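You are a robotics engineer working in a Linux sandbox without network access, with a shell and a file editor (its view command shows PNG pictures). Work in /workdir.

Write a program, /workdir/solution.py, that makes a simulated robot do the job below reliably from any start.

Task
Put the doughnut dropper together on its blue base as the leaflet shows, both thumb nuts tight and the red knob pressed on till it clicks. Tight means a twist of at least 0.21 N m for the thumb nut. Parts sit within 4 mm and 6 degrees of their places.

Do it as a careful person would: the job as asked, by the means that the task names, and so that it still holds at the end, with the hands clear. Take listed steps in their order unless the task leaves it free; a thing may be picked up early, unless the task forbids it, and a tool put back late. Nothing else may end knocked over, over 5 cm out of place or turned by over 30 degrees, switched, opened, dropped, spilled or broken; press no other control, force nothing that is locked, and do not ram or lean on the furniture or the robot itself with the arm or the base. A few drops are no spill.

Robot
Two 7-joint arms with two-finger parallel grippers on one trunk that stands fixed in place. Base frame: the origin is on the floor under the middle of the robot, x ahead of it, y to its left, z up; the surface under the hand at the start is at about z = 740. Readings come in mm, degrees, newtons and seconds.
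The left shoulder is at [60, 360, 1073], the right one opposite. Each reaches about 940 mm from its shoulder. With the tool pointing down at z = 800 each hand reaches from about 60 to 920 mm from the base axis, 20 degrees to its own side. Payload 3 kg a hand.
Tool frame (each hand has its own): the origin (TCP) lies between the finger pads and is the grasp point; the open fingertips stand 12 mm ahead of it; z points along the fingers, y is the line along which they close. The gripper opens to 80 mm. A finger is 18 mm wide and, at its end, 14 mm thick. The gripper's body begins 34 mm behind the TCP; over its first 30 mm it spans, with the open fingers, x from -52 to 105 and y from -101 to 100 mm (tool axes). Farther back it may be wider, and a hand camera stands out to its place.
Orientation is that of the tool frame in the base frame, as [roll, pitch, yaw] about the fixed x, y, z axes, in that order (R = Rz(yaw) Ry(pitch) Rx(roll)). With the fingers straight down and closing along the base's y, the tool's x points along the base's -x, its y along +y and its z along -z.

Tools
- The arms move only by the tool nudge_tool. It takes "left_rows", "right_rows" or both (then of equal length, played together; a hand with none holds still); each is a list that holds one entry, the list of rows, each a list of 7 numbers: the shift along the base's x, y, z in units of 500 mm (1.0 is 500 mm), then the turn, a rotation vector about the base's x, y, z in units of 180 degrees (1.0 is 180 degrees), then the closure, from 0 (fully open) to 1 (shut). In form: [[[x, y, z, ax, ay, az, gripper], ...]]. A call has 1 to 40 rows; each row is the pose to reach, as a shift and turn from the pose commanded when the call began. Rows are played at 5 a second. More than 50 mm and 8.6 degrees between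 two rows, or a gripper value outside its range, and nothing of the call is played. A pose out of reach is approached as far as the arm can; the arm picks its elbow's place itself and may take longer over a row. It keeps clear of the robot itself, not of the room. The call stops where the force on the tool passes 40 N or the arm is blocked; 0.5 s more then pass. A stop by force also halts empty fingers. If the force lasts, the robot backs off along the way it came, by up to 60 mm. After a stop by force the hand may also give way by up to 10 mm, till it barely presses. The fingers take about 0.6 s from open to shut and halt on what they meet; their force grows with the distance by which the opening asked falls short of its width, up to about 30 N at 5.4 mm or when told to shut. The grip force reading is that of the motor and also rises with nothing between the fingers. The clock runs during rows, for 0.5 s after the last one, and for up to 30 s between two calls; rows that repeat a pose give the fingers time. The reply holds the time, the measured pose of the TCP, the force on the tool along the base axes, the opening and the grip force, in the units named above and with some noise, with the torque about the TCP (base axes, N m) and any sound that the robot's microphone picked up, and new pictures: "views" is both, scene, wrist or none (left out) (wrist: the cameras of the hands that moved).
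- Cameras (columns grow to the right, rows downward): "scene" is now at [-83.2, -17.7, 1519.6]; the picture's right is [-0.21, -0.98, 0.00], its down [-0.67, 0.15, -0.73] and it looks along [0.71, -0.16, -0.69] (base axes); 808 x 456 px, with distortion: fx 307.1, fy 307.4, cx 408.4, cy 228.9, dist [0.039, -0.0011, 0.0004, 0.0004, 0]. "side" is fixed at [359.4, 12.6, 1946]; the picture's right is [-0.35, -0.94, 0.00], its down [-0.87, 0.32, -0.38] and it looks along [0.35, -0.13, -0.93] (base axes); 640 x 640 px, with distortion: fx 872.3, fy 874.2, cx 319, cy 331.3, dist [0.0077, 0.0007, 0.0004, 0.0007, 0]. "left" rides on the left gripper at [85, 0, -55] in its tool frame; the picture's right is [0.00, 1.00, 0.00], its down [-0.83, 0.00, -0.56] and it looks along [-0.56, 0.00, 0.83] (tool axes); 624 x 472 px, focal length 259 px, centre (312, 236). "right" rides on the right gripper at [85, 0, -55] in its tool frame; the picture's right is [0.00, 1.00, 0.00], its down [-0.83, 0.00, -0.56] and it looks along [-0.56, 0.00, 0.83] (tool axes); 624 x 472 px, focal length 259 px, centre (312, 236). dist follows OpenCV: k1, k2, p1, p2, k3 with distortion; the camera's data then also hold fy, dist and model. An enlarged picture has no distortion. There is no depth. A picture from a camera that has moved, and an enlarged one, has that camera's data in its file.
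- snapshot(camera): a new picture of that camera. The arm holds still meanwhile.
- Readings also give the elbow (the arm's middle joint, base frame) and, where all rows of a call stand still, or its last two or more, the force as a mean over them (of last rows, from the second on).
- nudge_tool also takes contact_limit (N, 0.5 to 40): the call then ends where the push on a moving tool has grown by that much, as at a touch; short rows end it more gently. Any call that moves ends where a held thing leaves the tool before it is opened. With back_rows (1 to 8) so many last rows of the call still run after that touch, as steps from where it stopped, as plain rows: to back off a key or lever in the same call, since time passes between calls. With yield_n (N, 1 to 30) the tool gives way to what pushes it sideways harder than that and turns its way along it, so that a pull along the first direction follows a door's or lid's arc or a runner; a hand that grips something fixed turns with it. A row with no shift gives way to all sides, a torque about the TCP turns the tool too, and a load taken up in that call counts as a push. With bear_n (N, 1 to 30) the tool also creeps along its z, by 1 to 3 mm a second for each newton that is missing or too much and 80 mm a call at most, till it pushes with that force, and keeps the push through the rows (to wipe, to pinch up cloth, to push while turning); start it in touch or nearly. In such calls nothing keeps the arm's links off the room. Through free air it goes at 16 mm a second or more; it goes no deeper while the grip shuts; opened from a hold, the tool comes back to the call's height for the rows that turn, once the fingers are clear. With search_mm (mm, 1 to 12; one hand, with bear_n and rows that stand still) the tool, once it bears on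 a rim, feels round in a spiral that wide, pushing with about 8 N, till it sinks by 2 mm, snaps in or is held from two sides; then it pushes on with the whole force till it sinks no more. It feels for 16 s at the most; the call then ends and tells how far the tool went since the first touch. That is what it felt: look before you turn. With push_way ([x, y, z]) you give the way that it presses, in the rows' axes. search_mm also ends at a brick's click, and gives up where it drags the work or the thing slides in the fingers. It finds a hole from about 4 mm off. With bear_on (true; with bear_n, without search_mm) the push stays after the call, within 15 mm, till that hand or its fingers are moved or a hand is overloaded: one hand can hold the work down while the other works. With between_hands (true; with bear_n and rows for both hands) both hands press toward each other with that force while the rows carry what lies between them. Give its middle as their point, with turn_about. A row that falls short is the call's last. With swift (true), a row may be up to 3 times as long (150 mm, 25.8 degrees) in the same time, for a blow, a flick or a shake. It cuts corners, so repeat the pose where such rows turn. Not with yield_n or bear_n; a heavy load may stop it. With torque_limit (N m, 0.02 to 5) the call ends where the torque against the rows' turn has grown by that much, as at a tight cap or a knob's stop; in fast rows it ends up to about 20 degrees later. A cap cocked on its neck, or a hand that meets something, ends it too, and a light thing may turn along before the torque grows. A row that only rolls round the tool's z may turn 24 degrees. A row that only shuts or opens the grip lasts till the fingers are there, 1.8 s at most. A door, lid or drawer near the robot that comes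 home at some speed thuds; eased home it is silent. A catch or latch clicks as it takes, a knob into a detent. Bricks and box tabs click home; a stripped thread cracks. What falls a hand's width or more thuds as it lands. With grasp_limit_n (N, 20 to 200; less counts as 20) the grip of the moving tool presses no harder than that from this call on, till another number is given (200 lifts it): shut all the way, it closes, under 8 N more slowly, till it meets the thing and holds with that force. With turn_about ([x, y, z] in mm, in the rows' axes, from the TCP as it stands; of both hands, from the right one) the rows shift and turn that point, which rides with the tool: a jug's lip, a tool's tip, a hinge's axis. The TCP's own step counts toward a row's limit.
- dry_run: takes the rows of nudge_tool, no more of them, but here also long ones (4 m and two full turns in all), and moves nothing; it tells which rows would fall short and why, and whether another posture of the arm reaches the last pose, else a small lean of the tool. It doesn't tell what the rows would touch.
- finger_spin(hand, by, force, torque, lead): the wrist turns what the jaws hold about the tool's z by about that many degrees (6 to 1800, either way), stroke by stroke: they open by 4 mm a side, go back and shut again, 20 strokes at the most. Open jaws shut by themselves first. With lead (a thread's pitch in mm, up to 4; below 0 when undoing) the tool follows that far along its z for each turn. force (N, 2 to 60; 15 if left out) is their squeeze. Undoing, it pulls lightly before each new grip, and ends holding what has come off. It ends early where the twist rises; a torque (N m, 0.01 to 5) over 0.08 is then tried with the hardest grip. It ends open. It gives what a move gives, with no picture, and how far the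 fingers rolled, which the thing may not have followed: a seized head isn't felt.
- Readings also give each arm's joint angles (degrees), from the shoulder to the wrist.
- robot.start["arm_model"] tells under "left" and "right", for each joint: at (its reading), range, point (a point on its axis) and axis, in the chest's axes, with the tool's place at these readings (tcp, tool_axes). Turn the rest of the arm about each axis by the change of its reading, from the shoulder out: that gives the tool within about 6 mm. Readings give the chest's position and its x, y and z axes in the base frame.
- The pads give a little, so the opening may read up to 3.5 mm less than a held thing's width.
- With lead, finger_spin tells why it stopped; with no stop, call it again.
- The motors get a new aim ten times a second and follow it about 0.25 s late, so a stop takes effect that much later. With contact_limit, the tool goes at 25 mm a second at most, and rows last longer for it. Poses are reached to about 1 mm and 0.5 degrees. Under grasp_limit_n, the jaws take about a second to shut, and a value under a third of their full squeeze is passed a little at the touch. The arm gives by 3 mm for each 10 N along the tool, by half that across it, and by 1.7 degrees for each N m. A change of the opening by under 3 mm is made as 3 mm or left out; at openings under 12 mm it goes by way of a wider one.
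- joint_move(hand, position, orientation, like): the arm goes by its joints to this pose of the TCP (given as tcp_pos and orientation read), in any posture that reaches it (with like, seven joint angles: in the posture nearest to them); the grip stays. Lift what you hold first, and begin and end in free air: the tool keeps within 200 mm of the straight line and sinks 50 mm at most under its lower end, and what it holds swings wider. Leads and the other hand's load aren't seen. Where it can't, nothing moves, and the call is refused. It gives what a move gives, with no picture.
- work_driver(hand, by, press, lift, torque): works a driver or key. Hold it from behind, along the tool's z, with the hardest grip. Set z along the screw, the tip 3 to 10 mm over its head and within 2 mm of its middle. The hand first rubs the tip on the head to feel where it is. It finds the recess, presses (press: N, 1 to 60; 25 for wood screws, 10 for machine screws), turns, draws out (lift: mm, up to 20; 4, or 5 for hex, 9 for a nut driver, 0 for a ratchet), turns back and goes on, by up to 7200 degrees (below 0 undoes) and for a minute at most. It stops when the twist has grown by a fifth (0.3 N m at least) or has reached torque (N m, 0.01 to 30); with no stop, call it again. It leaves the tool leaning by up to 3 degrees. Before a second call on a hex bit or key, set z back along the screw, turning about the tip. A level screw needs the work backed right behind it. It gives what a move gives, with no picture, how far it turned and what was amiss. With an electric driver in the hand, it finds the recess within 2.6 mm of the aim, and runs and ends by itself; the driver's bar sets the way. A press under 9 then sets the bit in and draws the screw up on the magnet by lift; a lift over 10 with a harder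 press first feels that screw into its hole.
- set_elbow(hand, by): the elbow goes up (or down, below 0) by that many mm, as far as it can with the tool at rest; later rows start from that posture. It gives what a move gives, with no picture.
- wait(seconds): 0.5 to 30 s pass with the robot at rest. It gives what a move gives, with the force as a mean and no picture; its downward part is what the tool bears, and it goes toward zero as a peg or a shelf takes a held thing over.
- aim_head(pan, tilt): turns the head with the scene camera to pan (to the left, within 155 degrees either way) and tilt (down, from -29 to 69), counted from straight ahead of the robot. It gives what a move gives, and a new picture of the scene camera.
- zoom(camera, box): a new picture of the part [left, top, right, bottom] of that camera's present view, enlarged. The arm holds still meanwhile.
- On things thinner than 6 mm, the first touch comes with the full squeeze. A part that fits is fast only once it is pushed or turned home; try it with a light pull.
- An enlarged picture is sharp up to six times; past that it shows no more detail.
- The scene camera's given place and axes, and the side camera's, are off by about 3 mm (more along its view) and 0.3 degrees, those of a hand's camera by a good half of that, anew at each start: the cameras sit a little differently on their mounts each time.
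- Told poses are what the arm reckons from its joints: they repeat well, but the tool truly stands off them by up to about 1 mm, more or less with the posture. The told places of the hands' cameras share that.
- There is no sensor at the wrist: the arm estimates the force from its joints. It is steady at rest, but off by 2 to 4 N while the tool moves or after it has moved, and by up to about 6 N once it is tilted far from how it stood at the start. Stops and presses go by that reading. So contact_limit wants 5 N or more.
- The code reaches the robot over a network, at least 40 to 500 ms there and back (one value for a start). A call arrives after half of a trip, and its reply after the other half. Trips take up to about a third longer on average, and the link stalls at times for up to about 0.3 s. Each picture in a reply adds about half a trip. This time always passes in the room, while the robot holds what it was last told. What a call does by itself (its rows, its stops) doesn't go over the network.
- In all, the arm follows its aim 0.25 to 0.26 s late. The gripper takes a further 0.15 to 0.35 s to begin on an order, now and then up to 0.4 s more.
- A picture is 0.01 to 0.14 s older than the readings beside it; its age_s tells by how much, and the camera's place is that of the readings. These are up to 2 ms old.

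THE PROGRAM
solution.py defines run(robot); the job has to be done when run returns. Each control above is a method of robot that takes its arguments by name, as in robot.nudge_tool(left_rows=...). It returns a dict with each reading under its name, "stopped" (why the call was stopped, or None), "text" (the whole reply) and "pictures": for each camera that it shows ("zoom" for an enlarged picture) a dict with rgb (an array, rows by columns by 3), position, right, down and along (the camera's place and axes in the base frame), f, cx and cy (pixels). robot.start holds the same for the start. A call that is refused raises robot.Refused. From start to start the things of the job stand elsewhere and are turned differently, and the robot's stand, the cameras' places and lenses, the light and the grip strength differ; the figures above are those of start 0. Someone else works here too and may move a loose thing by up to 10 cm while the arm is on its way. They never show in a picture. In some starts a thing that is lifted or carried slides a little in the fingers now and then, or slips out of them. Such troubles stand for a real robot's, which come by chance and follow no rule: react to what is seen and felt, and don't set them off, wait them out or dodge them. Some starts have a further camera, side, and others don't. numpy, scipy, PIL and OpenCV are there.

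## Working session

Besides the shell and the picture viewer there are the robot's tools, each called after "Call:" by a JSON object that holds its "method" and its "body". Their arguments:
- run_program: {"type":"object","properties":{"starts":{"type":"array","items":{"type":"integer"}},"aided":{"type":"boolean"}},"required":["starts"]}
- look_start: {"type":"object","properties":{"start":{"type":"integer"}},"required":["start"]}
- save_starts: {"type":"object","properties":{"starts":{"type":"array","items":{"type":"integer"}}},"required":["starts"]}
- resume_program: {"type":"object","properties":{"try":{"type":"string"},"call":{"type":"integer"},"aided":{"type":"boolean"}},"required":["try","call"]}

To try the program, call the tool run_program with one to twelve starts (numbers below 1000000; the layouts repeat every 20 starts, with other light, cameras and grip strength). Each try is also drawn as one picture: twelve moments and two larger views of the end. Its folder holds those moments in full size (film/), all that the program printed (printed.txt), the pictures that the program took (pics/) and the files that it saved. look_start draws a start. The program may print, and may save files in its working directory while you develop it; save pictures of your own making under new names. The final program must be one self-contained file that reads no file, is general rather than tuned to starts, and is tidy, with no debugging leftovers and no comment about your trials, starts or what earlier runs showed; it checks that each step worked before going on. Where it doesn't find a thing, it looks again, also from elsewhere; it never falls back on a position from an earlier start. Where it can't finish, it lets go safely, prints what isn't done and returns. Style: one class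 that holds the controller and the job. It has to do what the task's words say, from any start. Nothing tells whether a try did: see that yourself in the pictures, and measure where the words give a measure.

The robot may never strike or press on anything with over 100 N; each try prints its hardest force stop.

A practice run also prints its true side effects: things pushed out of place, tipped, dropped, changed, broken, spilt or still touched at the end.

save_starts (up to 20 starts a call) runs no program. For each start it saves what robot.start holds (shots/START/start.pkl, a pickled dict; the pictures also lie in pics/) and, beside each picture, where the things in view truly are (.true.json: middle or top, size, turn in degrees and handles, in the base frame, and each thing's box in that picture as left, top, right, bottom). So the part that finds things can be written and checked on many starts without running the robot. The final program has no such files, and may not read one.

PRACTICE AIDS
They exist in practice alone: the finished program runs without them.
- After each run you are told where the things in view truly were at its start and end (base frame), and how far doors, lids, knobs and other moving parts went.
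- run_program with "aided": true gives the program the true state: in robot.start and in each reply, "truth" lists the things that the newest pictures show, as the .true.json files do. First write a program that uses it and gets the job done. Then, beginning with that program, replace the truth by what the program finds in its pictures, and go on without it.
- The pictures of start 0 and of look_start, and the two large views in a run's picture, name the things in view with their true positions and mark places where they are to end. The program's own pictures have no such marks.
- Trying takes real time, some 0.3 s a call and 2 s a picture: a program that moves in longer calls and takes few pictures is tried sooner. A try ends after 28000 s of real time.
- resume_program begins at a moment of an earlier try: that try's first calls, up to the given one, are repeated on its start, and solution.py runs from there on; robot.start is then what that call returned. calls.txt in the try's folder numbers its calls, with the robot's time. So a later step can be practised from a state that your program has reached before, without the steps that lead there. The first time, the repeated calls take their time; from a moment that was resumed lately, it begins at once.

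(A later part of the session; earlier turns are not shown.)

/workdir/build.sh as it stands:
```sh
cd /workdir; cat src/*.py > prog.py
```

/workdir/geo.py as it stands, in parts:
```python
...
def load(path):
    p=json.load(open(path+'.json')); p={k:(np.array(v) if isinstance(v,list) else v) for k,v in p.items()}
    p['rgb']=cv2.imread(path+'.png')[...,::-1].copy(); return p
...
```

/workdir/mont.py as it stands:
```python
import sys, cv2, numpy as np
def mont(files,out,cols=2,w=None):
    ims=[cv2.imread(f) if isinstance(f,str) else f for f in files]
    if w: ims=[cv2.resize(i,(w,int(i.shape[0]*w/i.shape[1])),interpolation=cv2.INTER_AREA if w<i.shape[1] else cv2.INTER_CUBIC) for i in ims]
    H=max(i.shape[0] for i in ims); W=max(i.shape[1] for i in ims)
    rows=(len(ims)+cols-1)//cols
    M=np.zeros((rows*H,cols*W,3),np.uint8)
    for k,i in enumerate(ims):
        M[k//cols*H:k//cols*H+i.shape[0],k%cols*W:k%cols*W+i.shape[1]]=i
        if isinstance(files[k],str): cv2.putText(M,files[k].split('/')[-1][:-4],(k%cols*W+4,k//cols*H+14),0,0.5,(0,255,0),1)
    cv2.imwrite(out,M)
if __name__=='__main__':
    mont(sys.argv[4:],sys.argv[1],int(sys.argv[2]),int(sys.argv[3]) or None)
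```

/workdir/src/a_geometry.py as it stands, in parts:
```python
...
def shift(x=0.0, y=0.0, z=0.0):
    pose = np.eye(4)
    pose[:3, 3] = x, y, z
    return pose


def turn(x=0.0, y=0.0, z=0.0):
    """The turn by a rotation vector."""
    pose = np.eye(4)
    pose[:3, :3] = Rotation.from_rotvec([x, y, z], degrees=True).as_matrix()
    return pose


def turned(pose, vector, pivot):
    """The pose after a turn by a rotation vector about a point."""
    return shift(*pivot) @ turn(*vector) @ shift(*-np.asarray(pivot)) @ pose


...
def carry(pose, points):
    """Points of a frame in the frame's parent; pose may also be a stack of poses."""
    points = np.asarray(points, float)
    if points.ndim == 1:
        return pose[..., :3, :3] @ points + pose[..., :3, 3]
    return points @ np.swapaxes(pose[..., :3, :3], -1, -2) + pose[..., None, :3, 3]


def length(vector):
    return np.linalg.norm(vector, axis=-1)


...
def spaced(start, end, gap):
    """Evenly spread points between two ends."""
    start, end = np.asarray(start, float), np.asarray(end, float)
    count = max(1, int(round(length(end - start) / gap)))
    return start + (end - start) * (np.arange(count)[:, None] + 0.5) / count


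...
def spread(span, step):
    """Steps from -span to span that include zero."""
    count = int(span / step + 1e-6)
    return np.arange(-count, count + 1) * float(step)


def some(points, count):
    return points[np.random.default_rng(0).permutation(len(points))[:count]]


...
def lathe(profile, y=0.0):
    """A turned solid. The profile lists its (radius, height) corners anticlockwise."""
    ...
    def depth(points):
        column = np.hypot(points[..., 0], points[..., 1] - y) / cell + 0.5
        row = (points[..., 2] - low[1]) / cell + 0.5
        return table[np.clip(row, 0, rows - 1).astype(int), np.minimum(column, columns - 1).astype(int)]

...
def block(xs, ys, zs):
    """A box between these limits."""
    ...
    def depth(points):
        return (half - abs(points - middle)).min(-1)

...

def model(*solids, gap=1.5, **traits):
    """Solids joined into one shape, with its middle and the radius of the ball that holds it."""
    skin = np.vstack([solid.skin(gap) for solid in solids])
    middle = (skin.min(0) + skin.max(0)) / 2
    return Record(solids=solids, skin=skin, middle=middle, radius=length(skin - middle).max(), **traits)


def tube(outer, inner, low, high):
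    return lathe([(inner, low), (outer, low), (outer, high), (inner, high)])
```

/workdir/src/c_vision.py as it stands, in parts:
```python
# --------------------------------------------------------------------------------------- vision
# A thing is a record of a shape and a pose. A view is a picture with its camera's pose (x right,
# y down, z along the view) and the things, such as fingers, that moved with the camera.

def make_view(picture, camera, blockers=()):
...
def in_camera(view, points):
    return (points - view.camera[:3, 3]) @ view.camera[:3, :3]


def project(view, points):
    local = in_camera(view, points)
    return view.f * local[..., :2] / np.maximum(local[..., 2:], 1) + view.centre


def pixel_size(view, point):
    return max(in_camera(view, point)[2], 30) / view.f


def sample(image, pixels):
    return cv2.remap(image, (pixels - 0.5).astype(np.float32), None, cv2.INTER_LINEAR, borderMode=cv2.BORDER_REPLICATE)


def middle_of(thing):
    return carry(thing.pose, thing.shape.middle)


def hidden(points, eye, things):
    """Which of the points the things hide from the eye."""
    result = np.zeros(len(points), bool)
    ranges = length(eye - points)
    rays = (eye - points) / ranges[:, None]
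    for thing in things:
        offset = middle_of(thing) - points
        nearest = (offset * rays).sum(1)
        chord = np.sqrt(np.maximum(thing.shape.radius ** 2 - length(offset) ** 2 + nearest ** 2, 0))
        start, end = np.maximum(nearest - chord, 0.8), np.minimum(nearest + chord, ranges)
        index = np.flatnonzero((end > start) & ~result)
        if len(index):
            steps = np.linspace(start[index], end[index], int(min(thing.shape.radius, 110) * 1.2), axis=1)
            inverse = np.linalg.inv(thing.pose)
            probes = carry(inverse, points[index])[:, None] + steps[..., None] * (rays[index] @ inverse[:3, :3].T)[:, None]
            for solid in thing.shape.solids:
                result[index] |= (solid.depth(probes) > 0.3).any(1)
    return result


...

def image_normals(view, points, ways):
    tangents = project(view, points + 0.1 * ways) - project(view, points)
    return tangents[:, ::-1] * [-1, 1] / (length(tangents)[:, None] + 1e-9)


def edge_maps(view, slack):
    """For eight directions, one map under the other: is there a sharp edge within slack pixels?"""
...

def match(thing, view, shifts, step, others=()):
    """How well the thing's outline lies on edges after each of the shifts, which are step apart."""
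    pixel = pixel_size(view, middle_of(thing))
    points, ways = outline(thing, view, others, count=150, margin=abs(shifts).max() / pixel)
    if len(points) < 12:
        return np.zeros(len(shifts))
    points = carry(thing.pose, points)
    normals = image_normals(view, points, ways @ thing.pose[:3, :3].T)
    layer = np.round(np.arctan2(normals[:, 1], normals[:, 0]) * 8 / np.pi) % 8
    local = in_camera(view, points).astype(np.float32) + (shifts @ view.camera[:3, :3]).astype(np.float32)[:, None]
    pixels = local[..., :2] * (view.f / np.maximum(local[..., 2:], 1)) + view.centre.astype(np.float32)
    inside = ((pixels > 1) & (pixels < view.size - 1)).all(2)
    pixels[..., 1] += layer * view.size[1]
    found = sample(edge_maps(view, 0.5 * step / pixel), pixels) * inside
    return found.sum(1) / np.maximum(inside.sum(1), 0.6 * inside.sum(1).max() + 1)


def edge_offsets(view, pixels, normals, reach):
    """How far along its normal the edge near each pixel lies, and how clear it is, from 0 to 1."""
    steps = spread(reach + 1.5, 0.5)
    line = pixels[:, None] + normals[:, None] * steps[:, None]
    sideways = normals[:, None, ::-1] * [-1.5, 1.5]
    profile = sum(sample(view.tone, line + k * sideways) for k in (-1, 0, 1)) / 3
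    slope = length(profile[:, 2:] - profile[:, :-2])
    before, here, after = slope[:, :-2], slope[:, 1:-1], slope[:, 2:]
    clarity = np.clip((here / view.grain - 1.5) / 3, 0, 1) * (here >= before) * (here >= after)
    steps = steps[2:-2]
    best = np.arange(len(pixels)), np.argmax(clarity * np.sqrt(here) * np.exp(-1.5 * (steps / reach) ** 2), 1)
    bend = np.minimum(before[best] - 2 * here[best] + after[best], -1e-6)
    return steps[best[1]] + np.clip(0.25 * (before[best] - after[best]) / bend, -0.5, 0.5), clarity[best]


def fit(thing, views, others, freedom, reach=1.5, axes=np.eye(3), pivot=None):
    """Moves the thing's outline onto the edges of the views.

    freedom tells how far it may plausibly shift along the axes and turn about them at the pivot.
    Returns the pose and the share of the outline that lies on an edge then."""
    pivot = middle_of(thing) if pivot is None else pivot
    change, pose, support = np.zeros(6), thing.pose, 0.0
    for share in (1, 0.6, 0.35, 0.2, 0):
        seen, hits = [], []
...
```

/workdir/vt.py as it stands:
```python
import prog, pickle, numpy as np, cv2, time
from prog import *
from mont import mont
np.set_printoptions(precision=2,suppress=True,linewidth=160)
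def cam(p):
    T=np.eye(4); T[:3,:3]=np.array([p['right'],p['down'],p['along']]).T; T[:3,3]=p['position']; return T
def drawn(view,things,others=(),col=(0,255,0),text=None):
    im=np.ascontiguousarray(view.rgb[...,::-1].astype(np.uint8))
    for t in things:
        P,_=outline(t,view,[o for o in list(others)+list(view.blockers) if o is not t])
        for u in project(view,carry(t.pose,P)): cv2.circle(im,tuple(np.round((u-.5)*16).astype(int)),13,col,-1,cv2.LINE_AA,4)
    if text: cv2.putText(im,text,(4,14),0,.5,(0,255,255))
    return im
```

```bash
cd /workdir && python - <<'E'
import re
s=open('src/a_geometry.py').read()
s=s.replace('''def model(*solids, gap=1.5, **traits):
    """Solids joined into one shape, with its middle and the radius of the ball that holds it."""
    skin = np.vstack([solid.skin(gap) for solid in solids])
    middle = (skin.min(0) + skin.max(0)) / 2
    return Record(solids=solids, skin=skin, middle=middle, radius=length(skin - middle).max(), **traits)


def tube(outer, inner, low, high):
    return lathe([(inner, low), (outer, low), (outer, high), (inner, high)])
''','''def tube(outer, inner, low, high):
    return lathe([(inner, low), (outer, low), (outer, high), (inner, high)])


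def wires(ends):
    """Bare straight edges, each given by its two ends."""
    def edges(_eye, gap):
        lines = [(spaced(a, b, gap), np.subtract(b, a) / length(np.subtract(b, a))) for a, b in ends]
        return [(points, np.tile(way, (len(points), 1))) for points, way in lines]

    return Record(depth=lambda points: np.full(points.shape[:-1], -9.0), edges=edges,
                  skin=lambda gap: np.vstack([spaced(a, b, gap) for a, b in ends]))


def model(*solids, gap=1.5, **traits):
    """Solids joined into one shape, with its middle and the radius of the ball that holds it."""
    skin = np.vstack([solid.skin(gap) for solid in solids])
    middle = (skin.min(0) + skin.max(0)) / 2
    return Record(solids=solids, skin=skin, dots=some(skin, 600), middle=middle, radius=length(skin - middle).max(),
                  **traits)


def thing(shape, pose, riders=()):
    """A shape at a pose. Its riders are things whose poses count from its own."""
    return Record(shape=shape, pose=pose, riders=list(riders))


def moved(item, pose):
    return thing(item.shape, pose, item.riders)


def pieces(items):
    """The things and their riders, each at its pose in the room."""
    return [piece for item in items
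            for piece in [item] + [thing(rider.shape, item.pose @ rider.pose) for rider in item.riders]]


def middle_of(item):
    return carry(item.pose, item.shape.middle)
''')
open('src/a_geometry.py','w').write(s)
E
cat > src/b_kit.py <<'E'


# ----------------------------------------------------------------------------------------- hand

DOWN = turn(y=180)
UP = np.array([0, 0, 1.0])
HANDS = ("right", "left")
CAMERA_MOUNT = shift(85, 0, -55) @ turn(y=-34.2) @ turn(z=90)
BODY = model(block((-52, 35), (-101, 101), (-110, -34)), block((35, 105), (-32, 32), (-100, -34)), gap=10)


def fingers(opening):
    """The two fingers in the tool's frame."""
    solids = []
    for side in (-1, 1):
        solids.append(block((-9, 9), side * (opening / 2 + np.array([0, 14.5])), (-7, 12)))
        solids.append(block((-10.5, 10.5), side * (opening / 2 + np.array([6, 26])), (-36, -7)))
    return model(*solids, gap=3)


def pad_edges(opening):
    """The edges of the dark finger pads that a hand's own camera sees sharply."""
    corners = [((9, 2, 9.4), (9, 8, 9.4)), ((9, 9.33, 7.9), (9, 9.33, -4.1)),
               ((6, 9.2, -5.6), (-8, 9.2, -5.6)), ((-9, 2, -5.16), (-9, 8, -5.16))]
    return model(wires([(np.array(ends) + [0, opening / 2, 0]) * [1, side, 1] for ends in corners for side in (-1, 1)]))


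def grips_across(width, spots, bearings=(0,)):
    """Grips across a part's axis. A spot tells how high the pads pinch it, how far ahead of the TCP, and the cost."""
    return [Record(pose=shift(z=height) @ turn(z=bearing) @ DOWN @ turn(y=pitch) @ shift(z=-ahead),
                   width=width, opening=min(width + 18, 80), cost=cost + abs(pitch) / 100)
            for height, ahead, cost in spots for bearing in bearings for pitch in spread(130, 10)]


def grips_on_wall(radius, height, slope, width):
    """Grips with one finger inside a vessel's wall and one outside."""
    return [Record(pose=shift(0, radius, height) @ turn(x=-slope) @ turn(z=bearing) @ DOWN @ turn(y=pitch) @ shift(z=-4),
                   width=width, opening=width + 20, cost=abs(pitch) / 60)
            for bearing in (0, 180) for pitch in spread(60, 10)]


# ------------------------------------------------------------------------------------------ kit
# A part's frame has its origin in the middle of the foot and z up; long parts lie along y.

def kind(name, colour, solids, tilts=(0,), grips=(), is_round=True, reversible=False, holder=()):
    """A kind of part. It can rest at each of the tilts; a reversible one works either way up."""
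    shape = model(*solids, name=name, colour=colour, tilts=tilts, grips=grips, is_round=is_round,
                  holder=holder and model(*holder))
    spins = [turn(z=angle) for angle in range(0, 360, 15 if is_round else 180)]
    flips = [np.eye(4)] + [turned(np.eye(4), (0, 180, 0), shape.middle)] * reversible
    shape.symmetries = np.array([flip @ spin for flip in flips for spin in spins])
    return shape


def peg(height):
    return [lathe([(0, 0), (3.5, 0), (3.5, height), (0, height)])]


TABLE_HEIGHT = 740
BOARD_THICKNESS = 12
PLATE_TOP = 15
POST_TOP = 110.7
POSTS = (-80, 80)

BOARD = kind("board", "wood", [block((-160, 160), (-360, 360), (-BOARD_THICKNESS, 0))], is_round=False)
BASE = kind("base", "blue",
            [block((-54.7, 54.7), (-104.8, 104.8), (4, 12.8)), tube(42, 38.9, PLATE_TOP, 19.4)]
            + [lathe([(0, PLATE_TOP), (4, PLATE_TOP), (4, POST_TOP - 2), (3, POST_TOP), (0, POST_TOP)], y) for y in POSTS],
            is_round=False)
PAN = kind("drip pan", "pale", [lathe([(0, 0), (37, 0), (43, 24), (40, 24), (33.5, 3), (0, 3)])],
           tilts=(0, 180), grips=grips_on_wall(39.5, 17, 12, 3))
SPACER = kind("spacer tube", "black", [tube(11, 4.5, 0, 70)], tilts=(0, 90),
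              grips=grips_across(22, [(61, 5, 0), (52, 5, 0.3), (35, 5, 0.6)]), reversible=True, holder=peg(20))
BRIDGE = kind("bridge plate", "pale",
              [tube(35, 25.5, 0, 8)] + [block((-14, 14), (side * 28, side * 95), (0, 8)) for side in (-1, 1)],
              grips=grips_across(70, [(4, 3, 0), (6, 7.5, 0.5)], bearings=(90,)), is_round=False, reversible=True,
              holder=[block((-22, 22), (y - 4, y + 4), (-14, 0)) for y in (-60, 60)])
NUT = kind("thumb nut", "gold", [tube(14, 4.3, 0, 16)], tilts=(0, 90),
           grips=grips_across(28, [(9, 6, 0), (12, 6, 0.4)]), reversible=True, holder=peg(10))
SLEEVE = kind("forming sleeve", "pale",
              [lathe([(18, 0), (25, 0), (25, 32.3), (29.5, 32.3), (29.5, 43.2), (23.1, 43.2), (21.9, 41.3),
                      (21.9, 30.1), (18, 30.1)])],
              tilts=(0, 82, 180), grips=grips_across(59, [(38, 7.5, 0)]) + grips_across(50, [(12, 4, 1)]))
HOPPER = kind("batter hopper", "pale",
              [lathe([(18, 0), (21, 0), (21, 12), (27, 12), (27, 20), (55, 66), (55, 87), (51, 87), (51, 67), (18, 13)])],
              tilts=(0, 63, 180), grips=grips_on_wall(53, 77, 0, 4), holder=[tube(29, 22, 0, 8)])
PLUNGER = kind("plunger", "pale",
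               [lathe([(0, 0), (17.5, 0), (17.5, 8), (4, 8), (4, 20), (17.5, 20), (17.5, 28), (4, 28), (4, 124), (0, 124)]),
                lathe([(0, 124), (7.1, 124), (7.1, 159.3), (9.5, 159.3), (9.5, 163.3), (4, 163.3), (4, 174.6), (0, 174.6)]),
                block((-7.4, 7.4), (-63, 63), (119.2, 124.2))]
               + [block((-7.4, 7.4), (side * 57, side * 63), (110, 119.2)) for side in (-1, 1)],
               tilts=(0, 96), grips=grips_across(19, [(161.3, 0, 0), (161.3, 5, 0.5)], bearings=range(0, 180, 30)),
               is_round=False, holder=[tube(25, 18.5, 0, 30)])
KNOB = kind("knob", "red", [lathe([(0, 12), (4, 12), (4, 0), (9, 0), (16, 12), (16, 22), (9, 28), (0, 28)])],
            tilts=(0, 60, 90, 140, 180), grips=grips_across(32, [(17, 2, 0), (19, 6, 0.4)]), holder=peg(10))


def seat(shape, height, entry, slack, y=0, host=None):
    """A part's place on the base. Its foot comes to the height, and begins to engage at the entry. It may
    be let go up to slack above its place. It sits in the host, or else on the base itself."""
    return Record(shape=shape, height=height, entry=entry, slack=slack, y=y, host=host)


NUT_SEATED = 93
THREAD_PITCH = 1.25
LEAFLET = [seat(PAN, PLATE_TOP, 20, 2),
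           *[seat(SPACER, PLATE_TOP, POST_TOP, 50, y) for y in POSTS],
           seat(BRIDGE, 85, POST_TOP, 12),
           *[seat(NUT, 100, POST_TOP, 4, y) for y in POSTS],
           seat(SLEEVE, 60.6, 93, 22, host=BRIDGE),
           seat(HOPPER, 91.7, 104, 5, host=SLEEVE),
           seat(PLUNGER, 59.3, 110, 4, host=HOPPER),
           seat(KNOB, 222.6, 234, 3, host=PLUNGER)]
E
python - <<'E'
s=open('/workdir/src/c_vision.py').read()
s=s.replace('''# A thing is a record of a shape and a pose. A view is a picture with its camera's pose (x right,
# y down, z along the view) and the things, such as fingers, that moved with the camera.
''','''# A view is a picture with its camera's pose (x right, y down, z along the view) and the things
# that moved with the camera and block a part of it: the fingers and what they hold.
''')
s=s.replace('''def middle_of(thing):
    return carry(thing.pose, thing.shape.middle)


''','')
a=s.index('def hidden('); b=s.index('def image_normals')
s=s[:a]+'''def in_picture(view, points, margin=-4):
    pixels = project(view, points)
    return ((pixels > -margin) & (pixels < view.size + margin)).all(-1)


def hidden(points, eye, items):
    """Which of the points the things hide from the eye."""
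    result = np.zeros(len(points), bool)
    ranges = length(eye - points)
    rays = (eye - points) / ranges[:, None]
    for item in pieces(items):
        offset = middle_of(item) - points
        nearest = (offset * rays).sum(1)
        chord = np.sqrt(np.maximum(item.shape.radius ** 2 - length(offset) ** 2 + nearest ** 2, 0))
        start, end = np.maximum(nearest - chord, 0.8), np.minimum(nearest + chord, ranges)
        index = np.flatnonzero((end > start) & ~result)
        if len(index):
            steps = np.linspace(start[index], end[index], int(np.clip(item.shape.radius, 10, 90)), axis=1)
            inverse = np.linalg.inv(item.pose)
            probes = carry(inverse, points[index])[:, None] + steps[..., None] * (rays[index] @ inverse[:3, :3].T)[:, None]
            for solid in item.shape.solids:
                result[index] |= (solid.depth(probes) > 0.3).any(1)
    return result


def outline(item, view, others=(), count=300, margin=-4):
    """Points in the room on those edges of the thing that the view should show, and the edges' directions."""
    eye = view.camera[:3, 3]
    pixel = pixel_size(view, middle_of(item))
    gap = max(1.5 * pixel, 25 * min(item.shape.radius, 250 * pixel) / count)
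    points, ways = [], []
    for piece in pieces([item]):
        for solid in piece.shape.solids:
            line, way = (np.vstack(column) for column in zip(*solid.edges(carry(np.linalg.inv(piece.pose), eye), gap)))
            keep = in_picture(view, carry(piece.pose, line), margin)
            for other in piece.shape.solids:
                if other is not solid:
                    keep &= other.depth(line) < -0.4
            points.append(carry(piece.pose, line[keep]))
            ways.append(way[keep] @ piece.pose[:3, :3].T)
    points, ways = np.vstack(points), np.vstack(ways)
    keep = ~hidden(points, eye, [item, *others])
    return points[keep], ways[keep]


'''+s[b:]
a=s.index('def match('); b=s.index('def edge_offsets')
s=s[:a]+'''def colour_map(view, colour):
    """How well each pixel has the colour, from 0 to 1."""
    if colour not in view.maps:
        red, green, blue = np.moveaxis(np.log(cv2.GaussianBlur(view.rgb, (0, 0), 1.2) + 6), 2, 0)
        likeness = {"blue": (blue - red) / 0.2,
                    "red": (red - green - 0.55) / 0.25,
                    "gold": np.minimum(green - blue - 0.55, 0.75 - red + green) / 0.2,
                    "black": (np.median(red) - red - 0.6) / 0.4,
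                    "wood": (red - blue - 0.4) / 0.15,
                    "pale": np.minimum(0.62 - red + blue, 0.2 + red - blue) / 0.2}[colour]
        view.maps[colour] = np.clip(likeness, 0, 1).astype(np.float32)
    return view.maps[colour]


def shifted_pixels(view, points, shifts):
    local = in_camera(view, points).astype(np.float32) + (shifts @ view.camera[:3, :3]).astype(np.float32)[:, None]
    pixels = local[..., :2] * (view.f / np.maximum(local[..., 2:], 1)) + view.centre.astype(np.float32)
    return pixels, ((pixels > 1) & (pixels < view.size - 1)).all(2)


def colour_share(item, view, shifts):
    """How much of the thing has its own colour after each of the shifts."""
    pixels, inside = shifted_pixels(view, carry(item.pose, item.shape.dots[:40]), shifts)
    return (sample(colour_map(view, item.shape.colour), pixels) * inside).sum(1) / np.maximum(inside.sum(1), 20)


def match(item, view, shifts, step, others=()):
    """How well the thing's outline lies on edges after each of the shifts, which are step apart."""
    pixel = pixel_size(view, middle_of(item))
    points, ways = outline(item, view, others, count=120, margin=abs(shifts).max() / pixel)
    if len(points) < 10:
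        return np.zeros(len(shifts))
    normals = image_normals(view, points, ways)
    pixels, inside = shifted_pixels(view, points, shifts)
    pixels[..., 1] += np.round(np.arctan2(normals[:, 1], normals[:, 0]) * 8 / np.pi) % 8 * view.size[1]
    found = sample(edge_maps(view, 0.5 * step / pixel), pixels) * inside
    return found.sum(1) / np.maximum(inside.sum(1), 0.6 * inside.sum(1).max() + 1)


'''+s[b:]
a=s.index('def fit(')
s=s[:a]+'''def fit(item, views, others, freedom, reach=1.5, axes=np.eye(3), pivot=None):
    """Moves the thing's outline onto the edges of the views, which lie up to reach mm from it.

    freedom tells how far it may plausibly shift along the axes and turn about them at the pivot.
    Returns the pose, and the share of the outline that lies on an edge then (None if it is out of sight)."""
    pivot = middle_of(item) if pivot is None else pivot
    change, pose, support = np.zeros(6), item.pose, None
    for share in (1, 0.6, 0.35, 0.2, 0):
        seen, hits = [], []
        for view in views:
            points, ways = outline(moved(item, pose), view, [*others, *view.blockers])
            if len(points) >= 12:
                pixels, normals = project(view, points), image_normals(view, points, ways)
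                pixel = pixel_size(view, points.mean(0))
                near = max(1.0, 0.3 / pixel)
                span = max(2 * near, share * reach / pixel)
                offsets, clarity = edge_offsets(view, pixels, normals, span)
                targets = pixels + normals * offsets[:, None]
                seen.append((view, carry(np.linalg.inv(pose), points), targets, normals, clarity, span / 3))
                hits.append(clarity * (abs(offsets) < near))
        if not seen:
            return item.pose, None
        support = float(np.concatenate(hits).mean())
        for _ in range(4 if share else 0):
            matrix = np.diag(1 / np.maximum(freedom, 1e-3) ** 2)
            pull = -matrix @ change
            for view, own_points, targets, normals, clarity, scale in seen:
                points = carry(pose, own_points)
                local = in_camera(view, points)
                misses = ((targets - project(view, points)) * normals).sum(1)
                slopes = np.c_[normals, -(normals * local[:, :2]).sum(1) / local[:, 2]] * view.f / local[:, 2:]
                slopes = slopes @ view.camera[:3, :3].T
                rows = np.c_[slopes @ axes, np.radians(np.cross(points - pivot, slopes)) @ axes]
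                weights = clarity / (scale ** 2 + misses ** 2) / 10
                matrix = matrix + rows.T @ (rows * weights[:, None])
                pull = pull + rows.T @ (weights * misses)
            change = change + np.linalg.solve(matrix, pull)
            pose = shift(*axes @ change[:3]) @ turned(item.pose, axes @ change[3:], pivot)
    return pose, support


def track(item, views, others, shifts, step, turns=((0, 0, 0),), pivot=None):
    """The best of the shifts and turns of a thing whose pose is roughly known; small ones are preferred."""
    pivot = middle_of(item) if pivot is None else pivot
    best, best_score = item.pose, -1
    for vector in turns:
        trial = moved(item, turned(item.pose, vector, pivot))
        scores = np.mean([match(trial, view, shifts, step, [*others, *view.blockers]) for view in views], 0)
        scores = scores - 0.002 * (length(shifts) + length(np.array(vector, float)))
        if scores.max() > best_score:
            best, best_score = shift(*shifts[scores.argmax()]) @ trial.pose, scores.max()
    return moved(item, best)


def resting_poses(shape, upright_only=False):
    """The ways in which a part can rest on a level surface, with its middle over the origin."""
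    poses = []
    for angle in shape.tilts[:1 if upright_only else None]:
        lying = turn(y=angle) @ shift(*-shape.middle)
        lying = shift(z=-carry(lying, shape.skin)[:, 2].min()) @ lying
        if angle % 180:
            headings = np.arange(0, 180 if len(shape.symmetries) == 48 else 360, 15 if shape.radius < 50 else 7.5)
        else:
            headings = [0] if shape.is_round else np.arange(0, 180, 4)
        poses += [turn(z=heading) @ lying for heading in headings]
    return poses


def search(item, view, places, step, poses):
    """The likeliest poses of a thing that rests in one of the given ways at one of the places."""
    found = []
    tile = 0.2 * length(places.mean(0) - view.camera[:3, 3])
    tiles = np.unique(np.floor(places[:, :2] / tile), axis=0, return_inverse=True)[1].ravel()
    for index in range(tiles.max() + 1):
        centre = places[tiles == index].mean(0)
        shifts = places[tiles == index] - centre
        for pose in poses:
            trial = moved(item, shift(*centre) @ pose)
            colours = colour_share(trial, view, shifts)
            likely = np.flatnonzero(colours > 0.15)
            if len(likely):
                scores = match(trial, view, shifts[likely], step) + 0.15 * np.minimum(colours[likely], 0.7)
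                found.append((scores.max(), shift(*shifts[likely[scores.argmax()]]) @ trial.pose))
    return [pose for _, pose in sorted(found, key=lambda entry: -entry[0])]
'''
open('/workdir/src/c_vision.py','w').write(s)
E
cat > src/d_arm.py <<'E'


# ------------------------------------------------------------------------------------------ arm

def arm_model(start, hand):
    """An arm's joints in the room's frame."""
    told = start["arm_model"][hand]
    chest = shift(*start["chest position"])
    chest[:3, :3] = np.transpose(start["chest axes"])
    tool = shift(*told["tcp"])
    tool[:3, :3] = Rotation.from_matrix(np.transpose(told["tool_axes"])).as_matrix()
    axes = np.array(told["axis"]) @ chest[:3, :3].T
    return Record(at=np.array(told["at"]), limits=np.array(told["range"]), points=carry(chest, told["point"]),
                  axes=axes / length(axes)[:, None], tool=chest @ tool)


def forward(arm, joints):
    """The tool's poses, and the joints' points and axes, for rows of joint angles."""
    frames = np.tile(np.eye(4), (len(joints), 1, 1))
    points, axes = [], []
    for point, axis, angles in zip(arm.points, arm.axes, np.radians(joints - arm.at).T):
        points.append(carry(frames, point))
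        axes.append(frames[:, :3, :3] @ axis)
        hinge = np.tile(np.eye(4), (len(joints), 1, 1))
        hinge[:, :3, :3] = Rotation.from_rotvec(angles[:, None] * axis).as_matrix()
        hinge[:, :3, 3] = point - hinge[:, :3, :3] @ point
        frames = frames @ hinge
    return frames @ arm.tool, np.stack(points, 1), np.stack(axes, 1)


def posture(arm, goals):
    """Elbow-up postures for tool poses: the joint angles, how far each falls short, how awkward it is,
    and points along the middle of the arm."""
    low, high = arm.limits[:, 0] + 14.0, arm.limits[:, 1] - 14.0
    low[3], low[2], high[2] = 42, 0, 0
    reach = goals[:, :3, 3] - arm.points[0]
    bearing = np.degrees(np.arctan2(reach[:, 1], reach[:, 0]))
    joints = np.tile([0, 30, 0, 90, 0, 60, 0.0], (len(goals), 1))
    joints[:, 0] = bearing
    joints[:, 6] = bearing - np.degrees(np.arctan2(goals[:, 1, 1], goals[:, 0, 1])) + 90
    middle = (low[6] + high[6]) / 2
    for _ in range(22):
        joints[:, 6] = (joints[:, 6] - middle + 180) % 360 + middle - 180
        joints[:, :6] = np.clip(joints[:, :6], low[:6], high[:6])
        tools, points, axes = forward(arm, joints)
        twist = Rotation.from_matrix(goals[:, :3, :3] @ tools[:, :3, :3].transpose(0, 2, 1)).as_rotvec()
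        error = np.c_[goals[:, :3, 3] - tools[:, :3, 3], 400 * twist]
        slopes = np.concatenate([np.cross(axes, tools[:, None, :3, 3] - points), 400 * axes], 2)
        slopes[:, 2] = 0
        step = np.linalg.solve(slopes @ slopes.transpose(0, 2, 1) + 200 * np.eye(7), slopes @ error[..., None])[..., 0]
        joints = joints + np.degrees(step * np.minimum(1, 0.5 / (abs(step).max(1, keepdims=True) + 1e-9)))
    spare = np.minimum(joints - low, high - joints)[:, 3:]
    strain = (np.maximum(1 - spare / 25, 0) ** 2).sum(1) + abs(joints[:, 6] - middle / 2) / 600
    strain[spare[:, 3] < 0] = np.inf
    wrist, elbow = points[:, 4], points[:, 3]
    line = [carry(goals, (0, 0, -back)) for back in (140, 180, 220)] + list(np.linspace(wrist, elbow, 8))
    return Record(joints=joints, short=length(error), strain=strain, line=np.stack(line, 1))


def within_reach(arm, goals):
    """The poses, each drawn toward the shoulder as far as it needs to be reached."""
    goals = goals.copy()
    for _ in range(4):
        short = posture(arm, goals).short
        if short.max() < 1:
            break
        inward = (arm.points[0] - goals[:, :3, 3]) * [1, 1, 0]
        goals[:, :3, 3] += inward * (np.where(short < 1, 0, 1.2 * short + 1) / length(inward))[:, None]
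    return goals


# ------------------------------------------------------------------------------------ clearance

MAP_CORNER, MAP_SIZE = np.array([200, -800]), np.array([1000, 1600])


def height_map(items, board, table):
    """The highest point over each square millimetre."""
    top = np.full(MAP_SIZE, table, np.float32)
    if board is not None:
        corners = carry(board.pose, board.shape.dots)[:, :2] - MAP_CORNER
        cv2.fillConvexPoly(top, cv2.convexHull(corners[:, ::-1].astype(np.int32)), float(board.pose[2, 3]))
    for item in pieces(items):
        points = carry(item.pose, item.shape.skin)
        np.maximum.at(top, map_cells(points), points[:, 2].astype(np.float32))
    return {0: top}


def map_cells(points):
    cells = np.clip(points[..., :2] - MAP_CORNER, 0, MAP_SIZE - 1).astype(int)
    return cells[..., 0], cells[..., 1]


def lift_needed(terrain, points, margin):
    """How far each set of points must rise to be above everything within margin mm of it sideways."""
    if margin not in terrain:
        form = cv2.MORPH_ELLIPSE if margin < 15 else cv2.MORPH_RECT
        terrain[margin] = cv2.dilate(terrain[0], cv2.getStructuringElement(form, (2 * margin + 1,) * 2))
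    return (terrain[margin][map_cells(points)] - points[..., 2]).max(-1)
E
bash build.sh; cat > t4.py <<'E'
from vt import *
s=pickle.load(open('shots/0/start.pkl','rb'))
arm=arm_model(s,'right'); print(CAMERA_MOUNT)
def tp(p,yaw,lean=0,side=0): return shift(*p)@turn(z=yaw)@turn(y=-lean)@turn(x=side)@DOWN
G=np.array([tp((514.8,-338,1044),0),tp((670,10,767),-39),tp((747,-210,867),-39),tp((810,-454,913),-90),tp((850,-454,913),-90),tp((860,-454,913),-90),tp((870,-454,913),-90),tp((746,-130,830),0,55),tp((746,-130,830),90,55),tp((746,-130,830),-90,55),tp((746,-130,770),180,-35),tp((440,-380,980),0)])
t=time.time(); p=posture(arm,G); print(time.time()-t); print(np.c_[p.joints,p.short,p.strain,p.line[:,-1]])
t=time.time(); p=posture(arm,np.tile(G,(100,1,1))); print(time.time()-t)
print(within_reach(arm,G)[4:7,:3,3])
E
time python t4.py
```

```text
[[  0.    -0.83  -0.56  85.  ]
 [  1.     0.     0.     0.  ]
 [  0.    -0.56   0.83 -55.  ]
 [  0.     0.     0.     1.  ]]
0.007941007614135742
[[   2.77  -13.98    0.    138.33    0.     55.66    2.78    0.      0.06   63.72 -359.81 1399.6 ]
 [  31.24   53.04    0.     83.68    0.01   43.28   70.25    0.      0.15  318.3  -203.26 1197.08]
 [  12.32   40.69    0.     89.5     0.     49.81   51.32    0.      0.12  322.41 -302.66 1258.85]
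 [  -7.14   47.71    0.     69.86    0.     62.44   82.86    0.      0.19  347.06 -395.92 1224.63]
 [  -6.78   60.94    0.     46.2     0.     72.86   83.22    0.      0.89  374.12 -397.32 1154.37]
 [  -6.7    66.07    0.     36.75    0.01   77.15   83.31   60.5     1.66  380.14 -397.56 1125.79]
 [  -6.61   67.13    0.     33.81    0.01   79.03   83.39  165.94    1.96  383.52 -397.49 1097.77]
 [  17.8    42.86    0.     97.14 -132.39   19.83 -215.41    0.       inf  322.24 -275.76 1248.56]
 [   8.41   50.45    0.     85.38   68.84   60.34 -127.52    0.      0.18  353.04 -316.66 1210.61]
 [  31.03   77.7     0.     34.1   -45.52  100.28  126.04   82.01     inf  339.62 -191.72 1059.7 ]
 [  13.99   51.18    0.     93.37  -81.08    8.07  -87.46    0.      0.11  349.1  -287.93 1206.84]
 [  -3.01  -21.54    0.    156.02    0.     45.52   -3.01    0.      0.74   20.78 -357.92 1397.26]]
0.09877634048461914
[[ 850.   -454.    913.  ]
 [ 786.91 -445.41  913.  ]
 [ 671.21 -430.93  913.  ]]
real	0m0.768s
user	0m0.750s
sys	0m0.115s
```

```bash
cd /workdir && python - <<'E'
s=open('src/d_arm.py').read()
s=s.replace('''    low[3], low[2], high[2] = 42, 0, 0
''','''    low[2:6], high[2], high[4] = (0, 42, -115, 15), 0, 115
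''')
s=s.replace('''        slopes[:, 2] = 0
''','''        urge = (slopes @ error[..., None])[..., 0]
        slopes[:, :6][(((joints <= low) & (urge <= 0)) | ((joints >= high) & (urge >= 0)))[:, :6]] = 0
''')
s=s.replace('''    for _ in range(22):
        joints[:, 6] = (joints[:, 6] - middle + 180) % 360 + middle - 180
        joints[:, :6] = np.clip(joints[:, :6], low[:6], high[:6])
''','''    step = np.zeros_like(joints)
    for _ in range(25):
        joints = joints + np.degrees(step * np.minimum(1, 0.4 / (abs(step).max(1, keepdims=True) + 1e-9)))
        joints[:, 6] = (joints[:, 6] - middle + 180) % 360 + middle - 180
        joints[:, :6] = np.clip(joints[:, :6], low[:6], high[:6])
''')
s=s.replace('''        joints = joints + np.degrees(step * np.minimum(1, 0.5 / (abs(step).max(1, keepdims=True) + 1e-9)))
''','')
open('src/d_arm.py','w').write(s)
E
bash build.sh; python t4.py | tail -17
```

```text
0.009558439254760742
[[   2.77  -13.98    0.    138.33    0.     55.66    2.78    0.      0.06   63.72 -359.81 1399.6 ]
 [  31.24   53.04    0.     83.68    0.01   43.28   70.25    0.      0.15  318.3  -203.26 1197.08]
 [  12.32   40.69    0.     89.5     0.     49.81   51.32    0.      0.12  322.41 -302.66 1258.85]
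 [  -7.14   47.71    0.     69.86    0.     62.44   82.86    0.      0.19  347.06 -395.92 1224.63]
 [  -6.78   60.94    0.     46.2     0.     72.86   83.22    0.      0.89  374.12 -397.32 1154.37]
 [  -6.7    63.33    0.     42.      0.01   74.32   83.31    5.28    1.19  377.26 -397.22 1141.14]
 [  -6.61   62.52    0.     42.      0.     75.23   83.39   18.47    1.19  376.32 -396.65 1145.66]
 [  17.89   43.83    0.     94.5  -115.     18.31  127.73   36.16     inf  324.9  -274.47 1243.87]
 [   8.41   50.45    0.     85.38   68.84   60.34 -127.52    0.      0.18  353.04 -316.66 1210.61]
 [  31.06   78.68    0.     42.    -45.48  100.58  125.75   97.71     inf  339.31 -191.73 1054.13]
 [  17.01   50.82    0.     92.97  -76.69   15.    -89.44   37.33    1.11  344.09 -273.05 1208.71]
 [  -3.01  -21.54    0.    156.02    0.     45.52   -3.01    0.      0.74   20.78 -357.92 1397.26]]
0.11241292953491211
[[ 850.   -454.    913.  ]
 [ 852.72 -453.14  913.  ]
 [ 846.99 -451.33  913.  ]]
```

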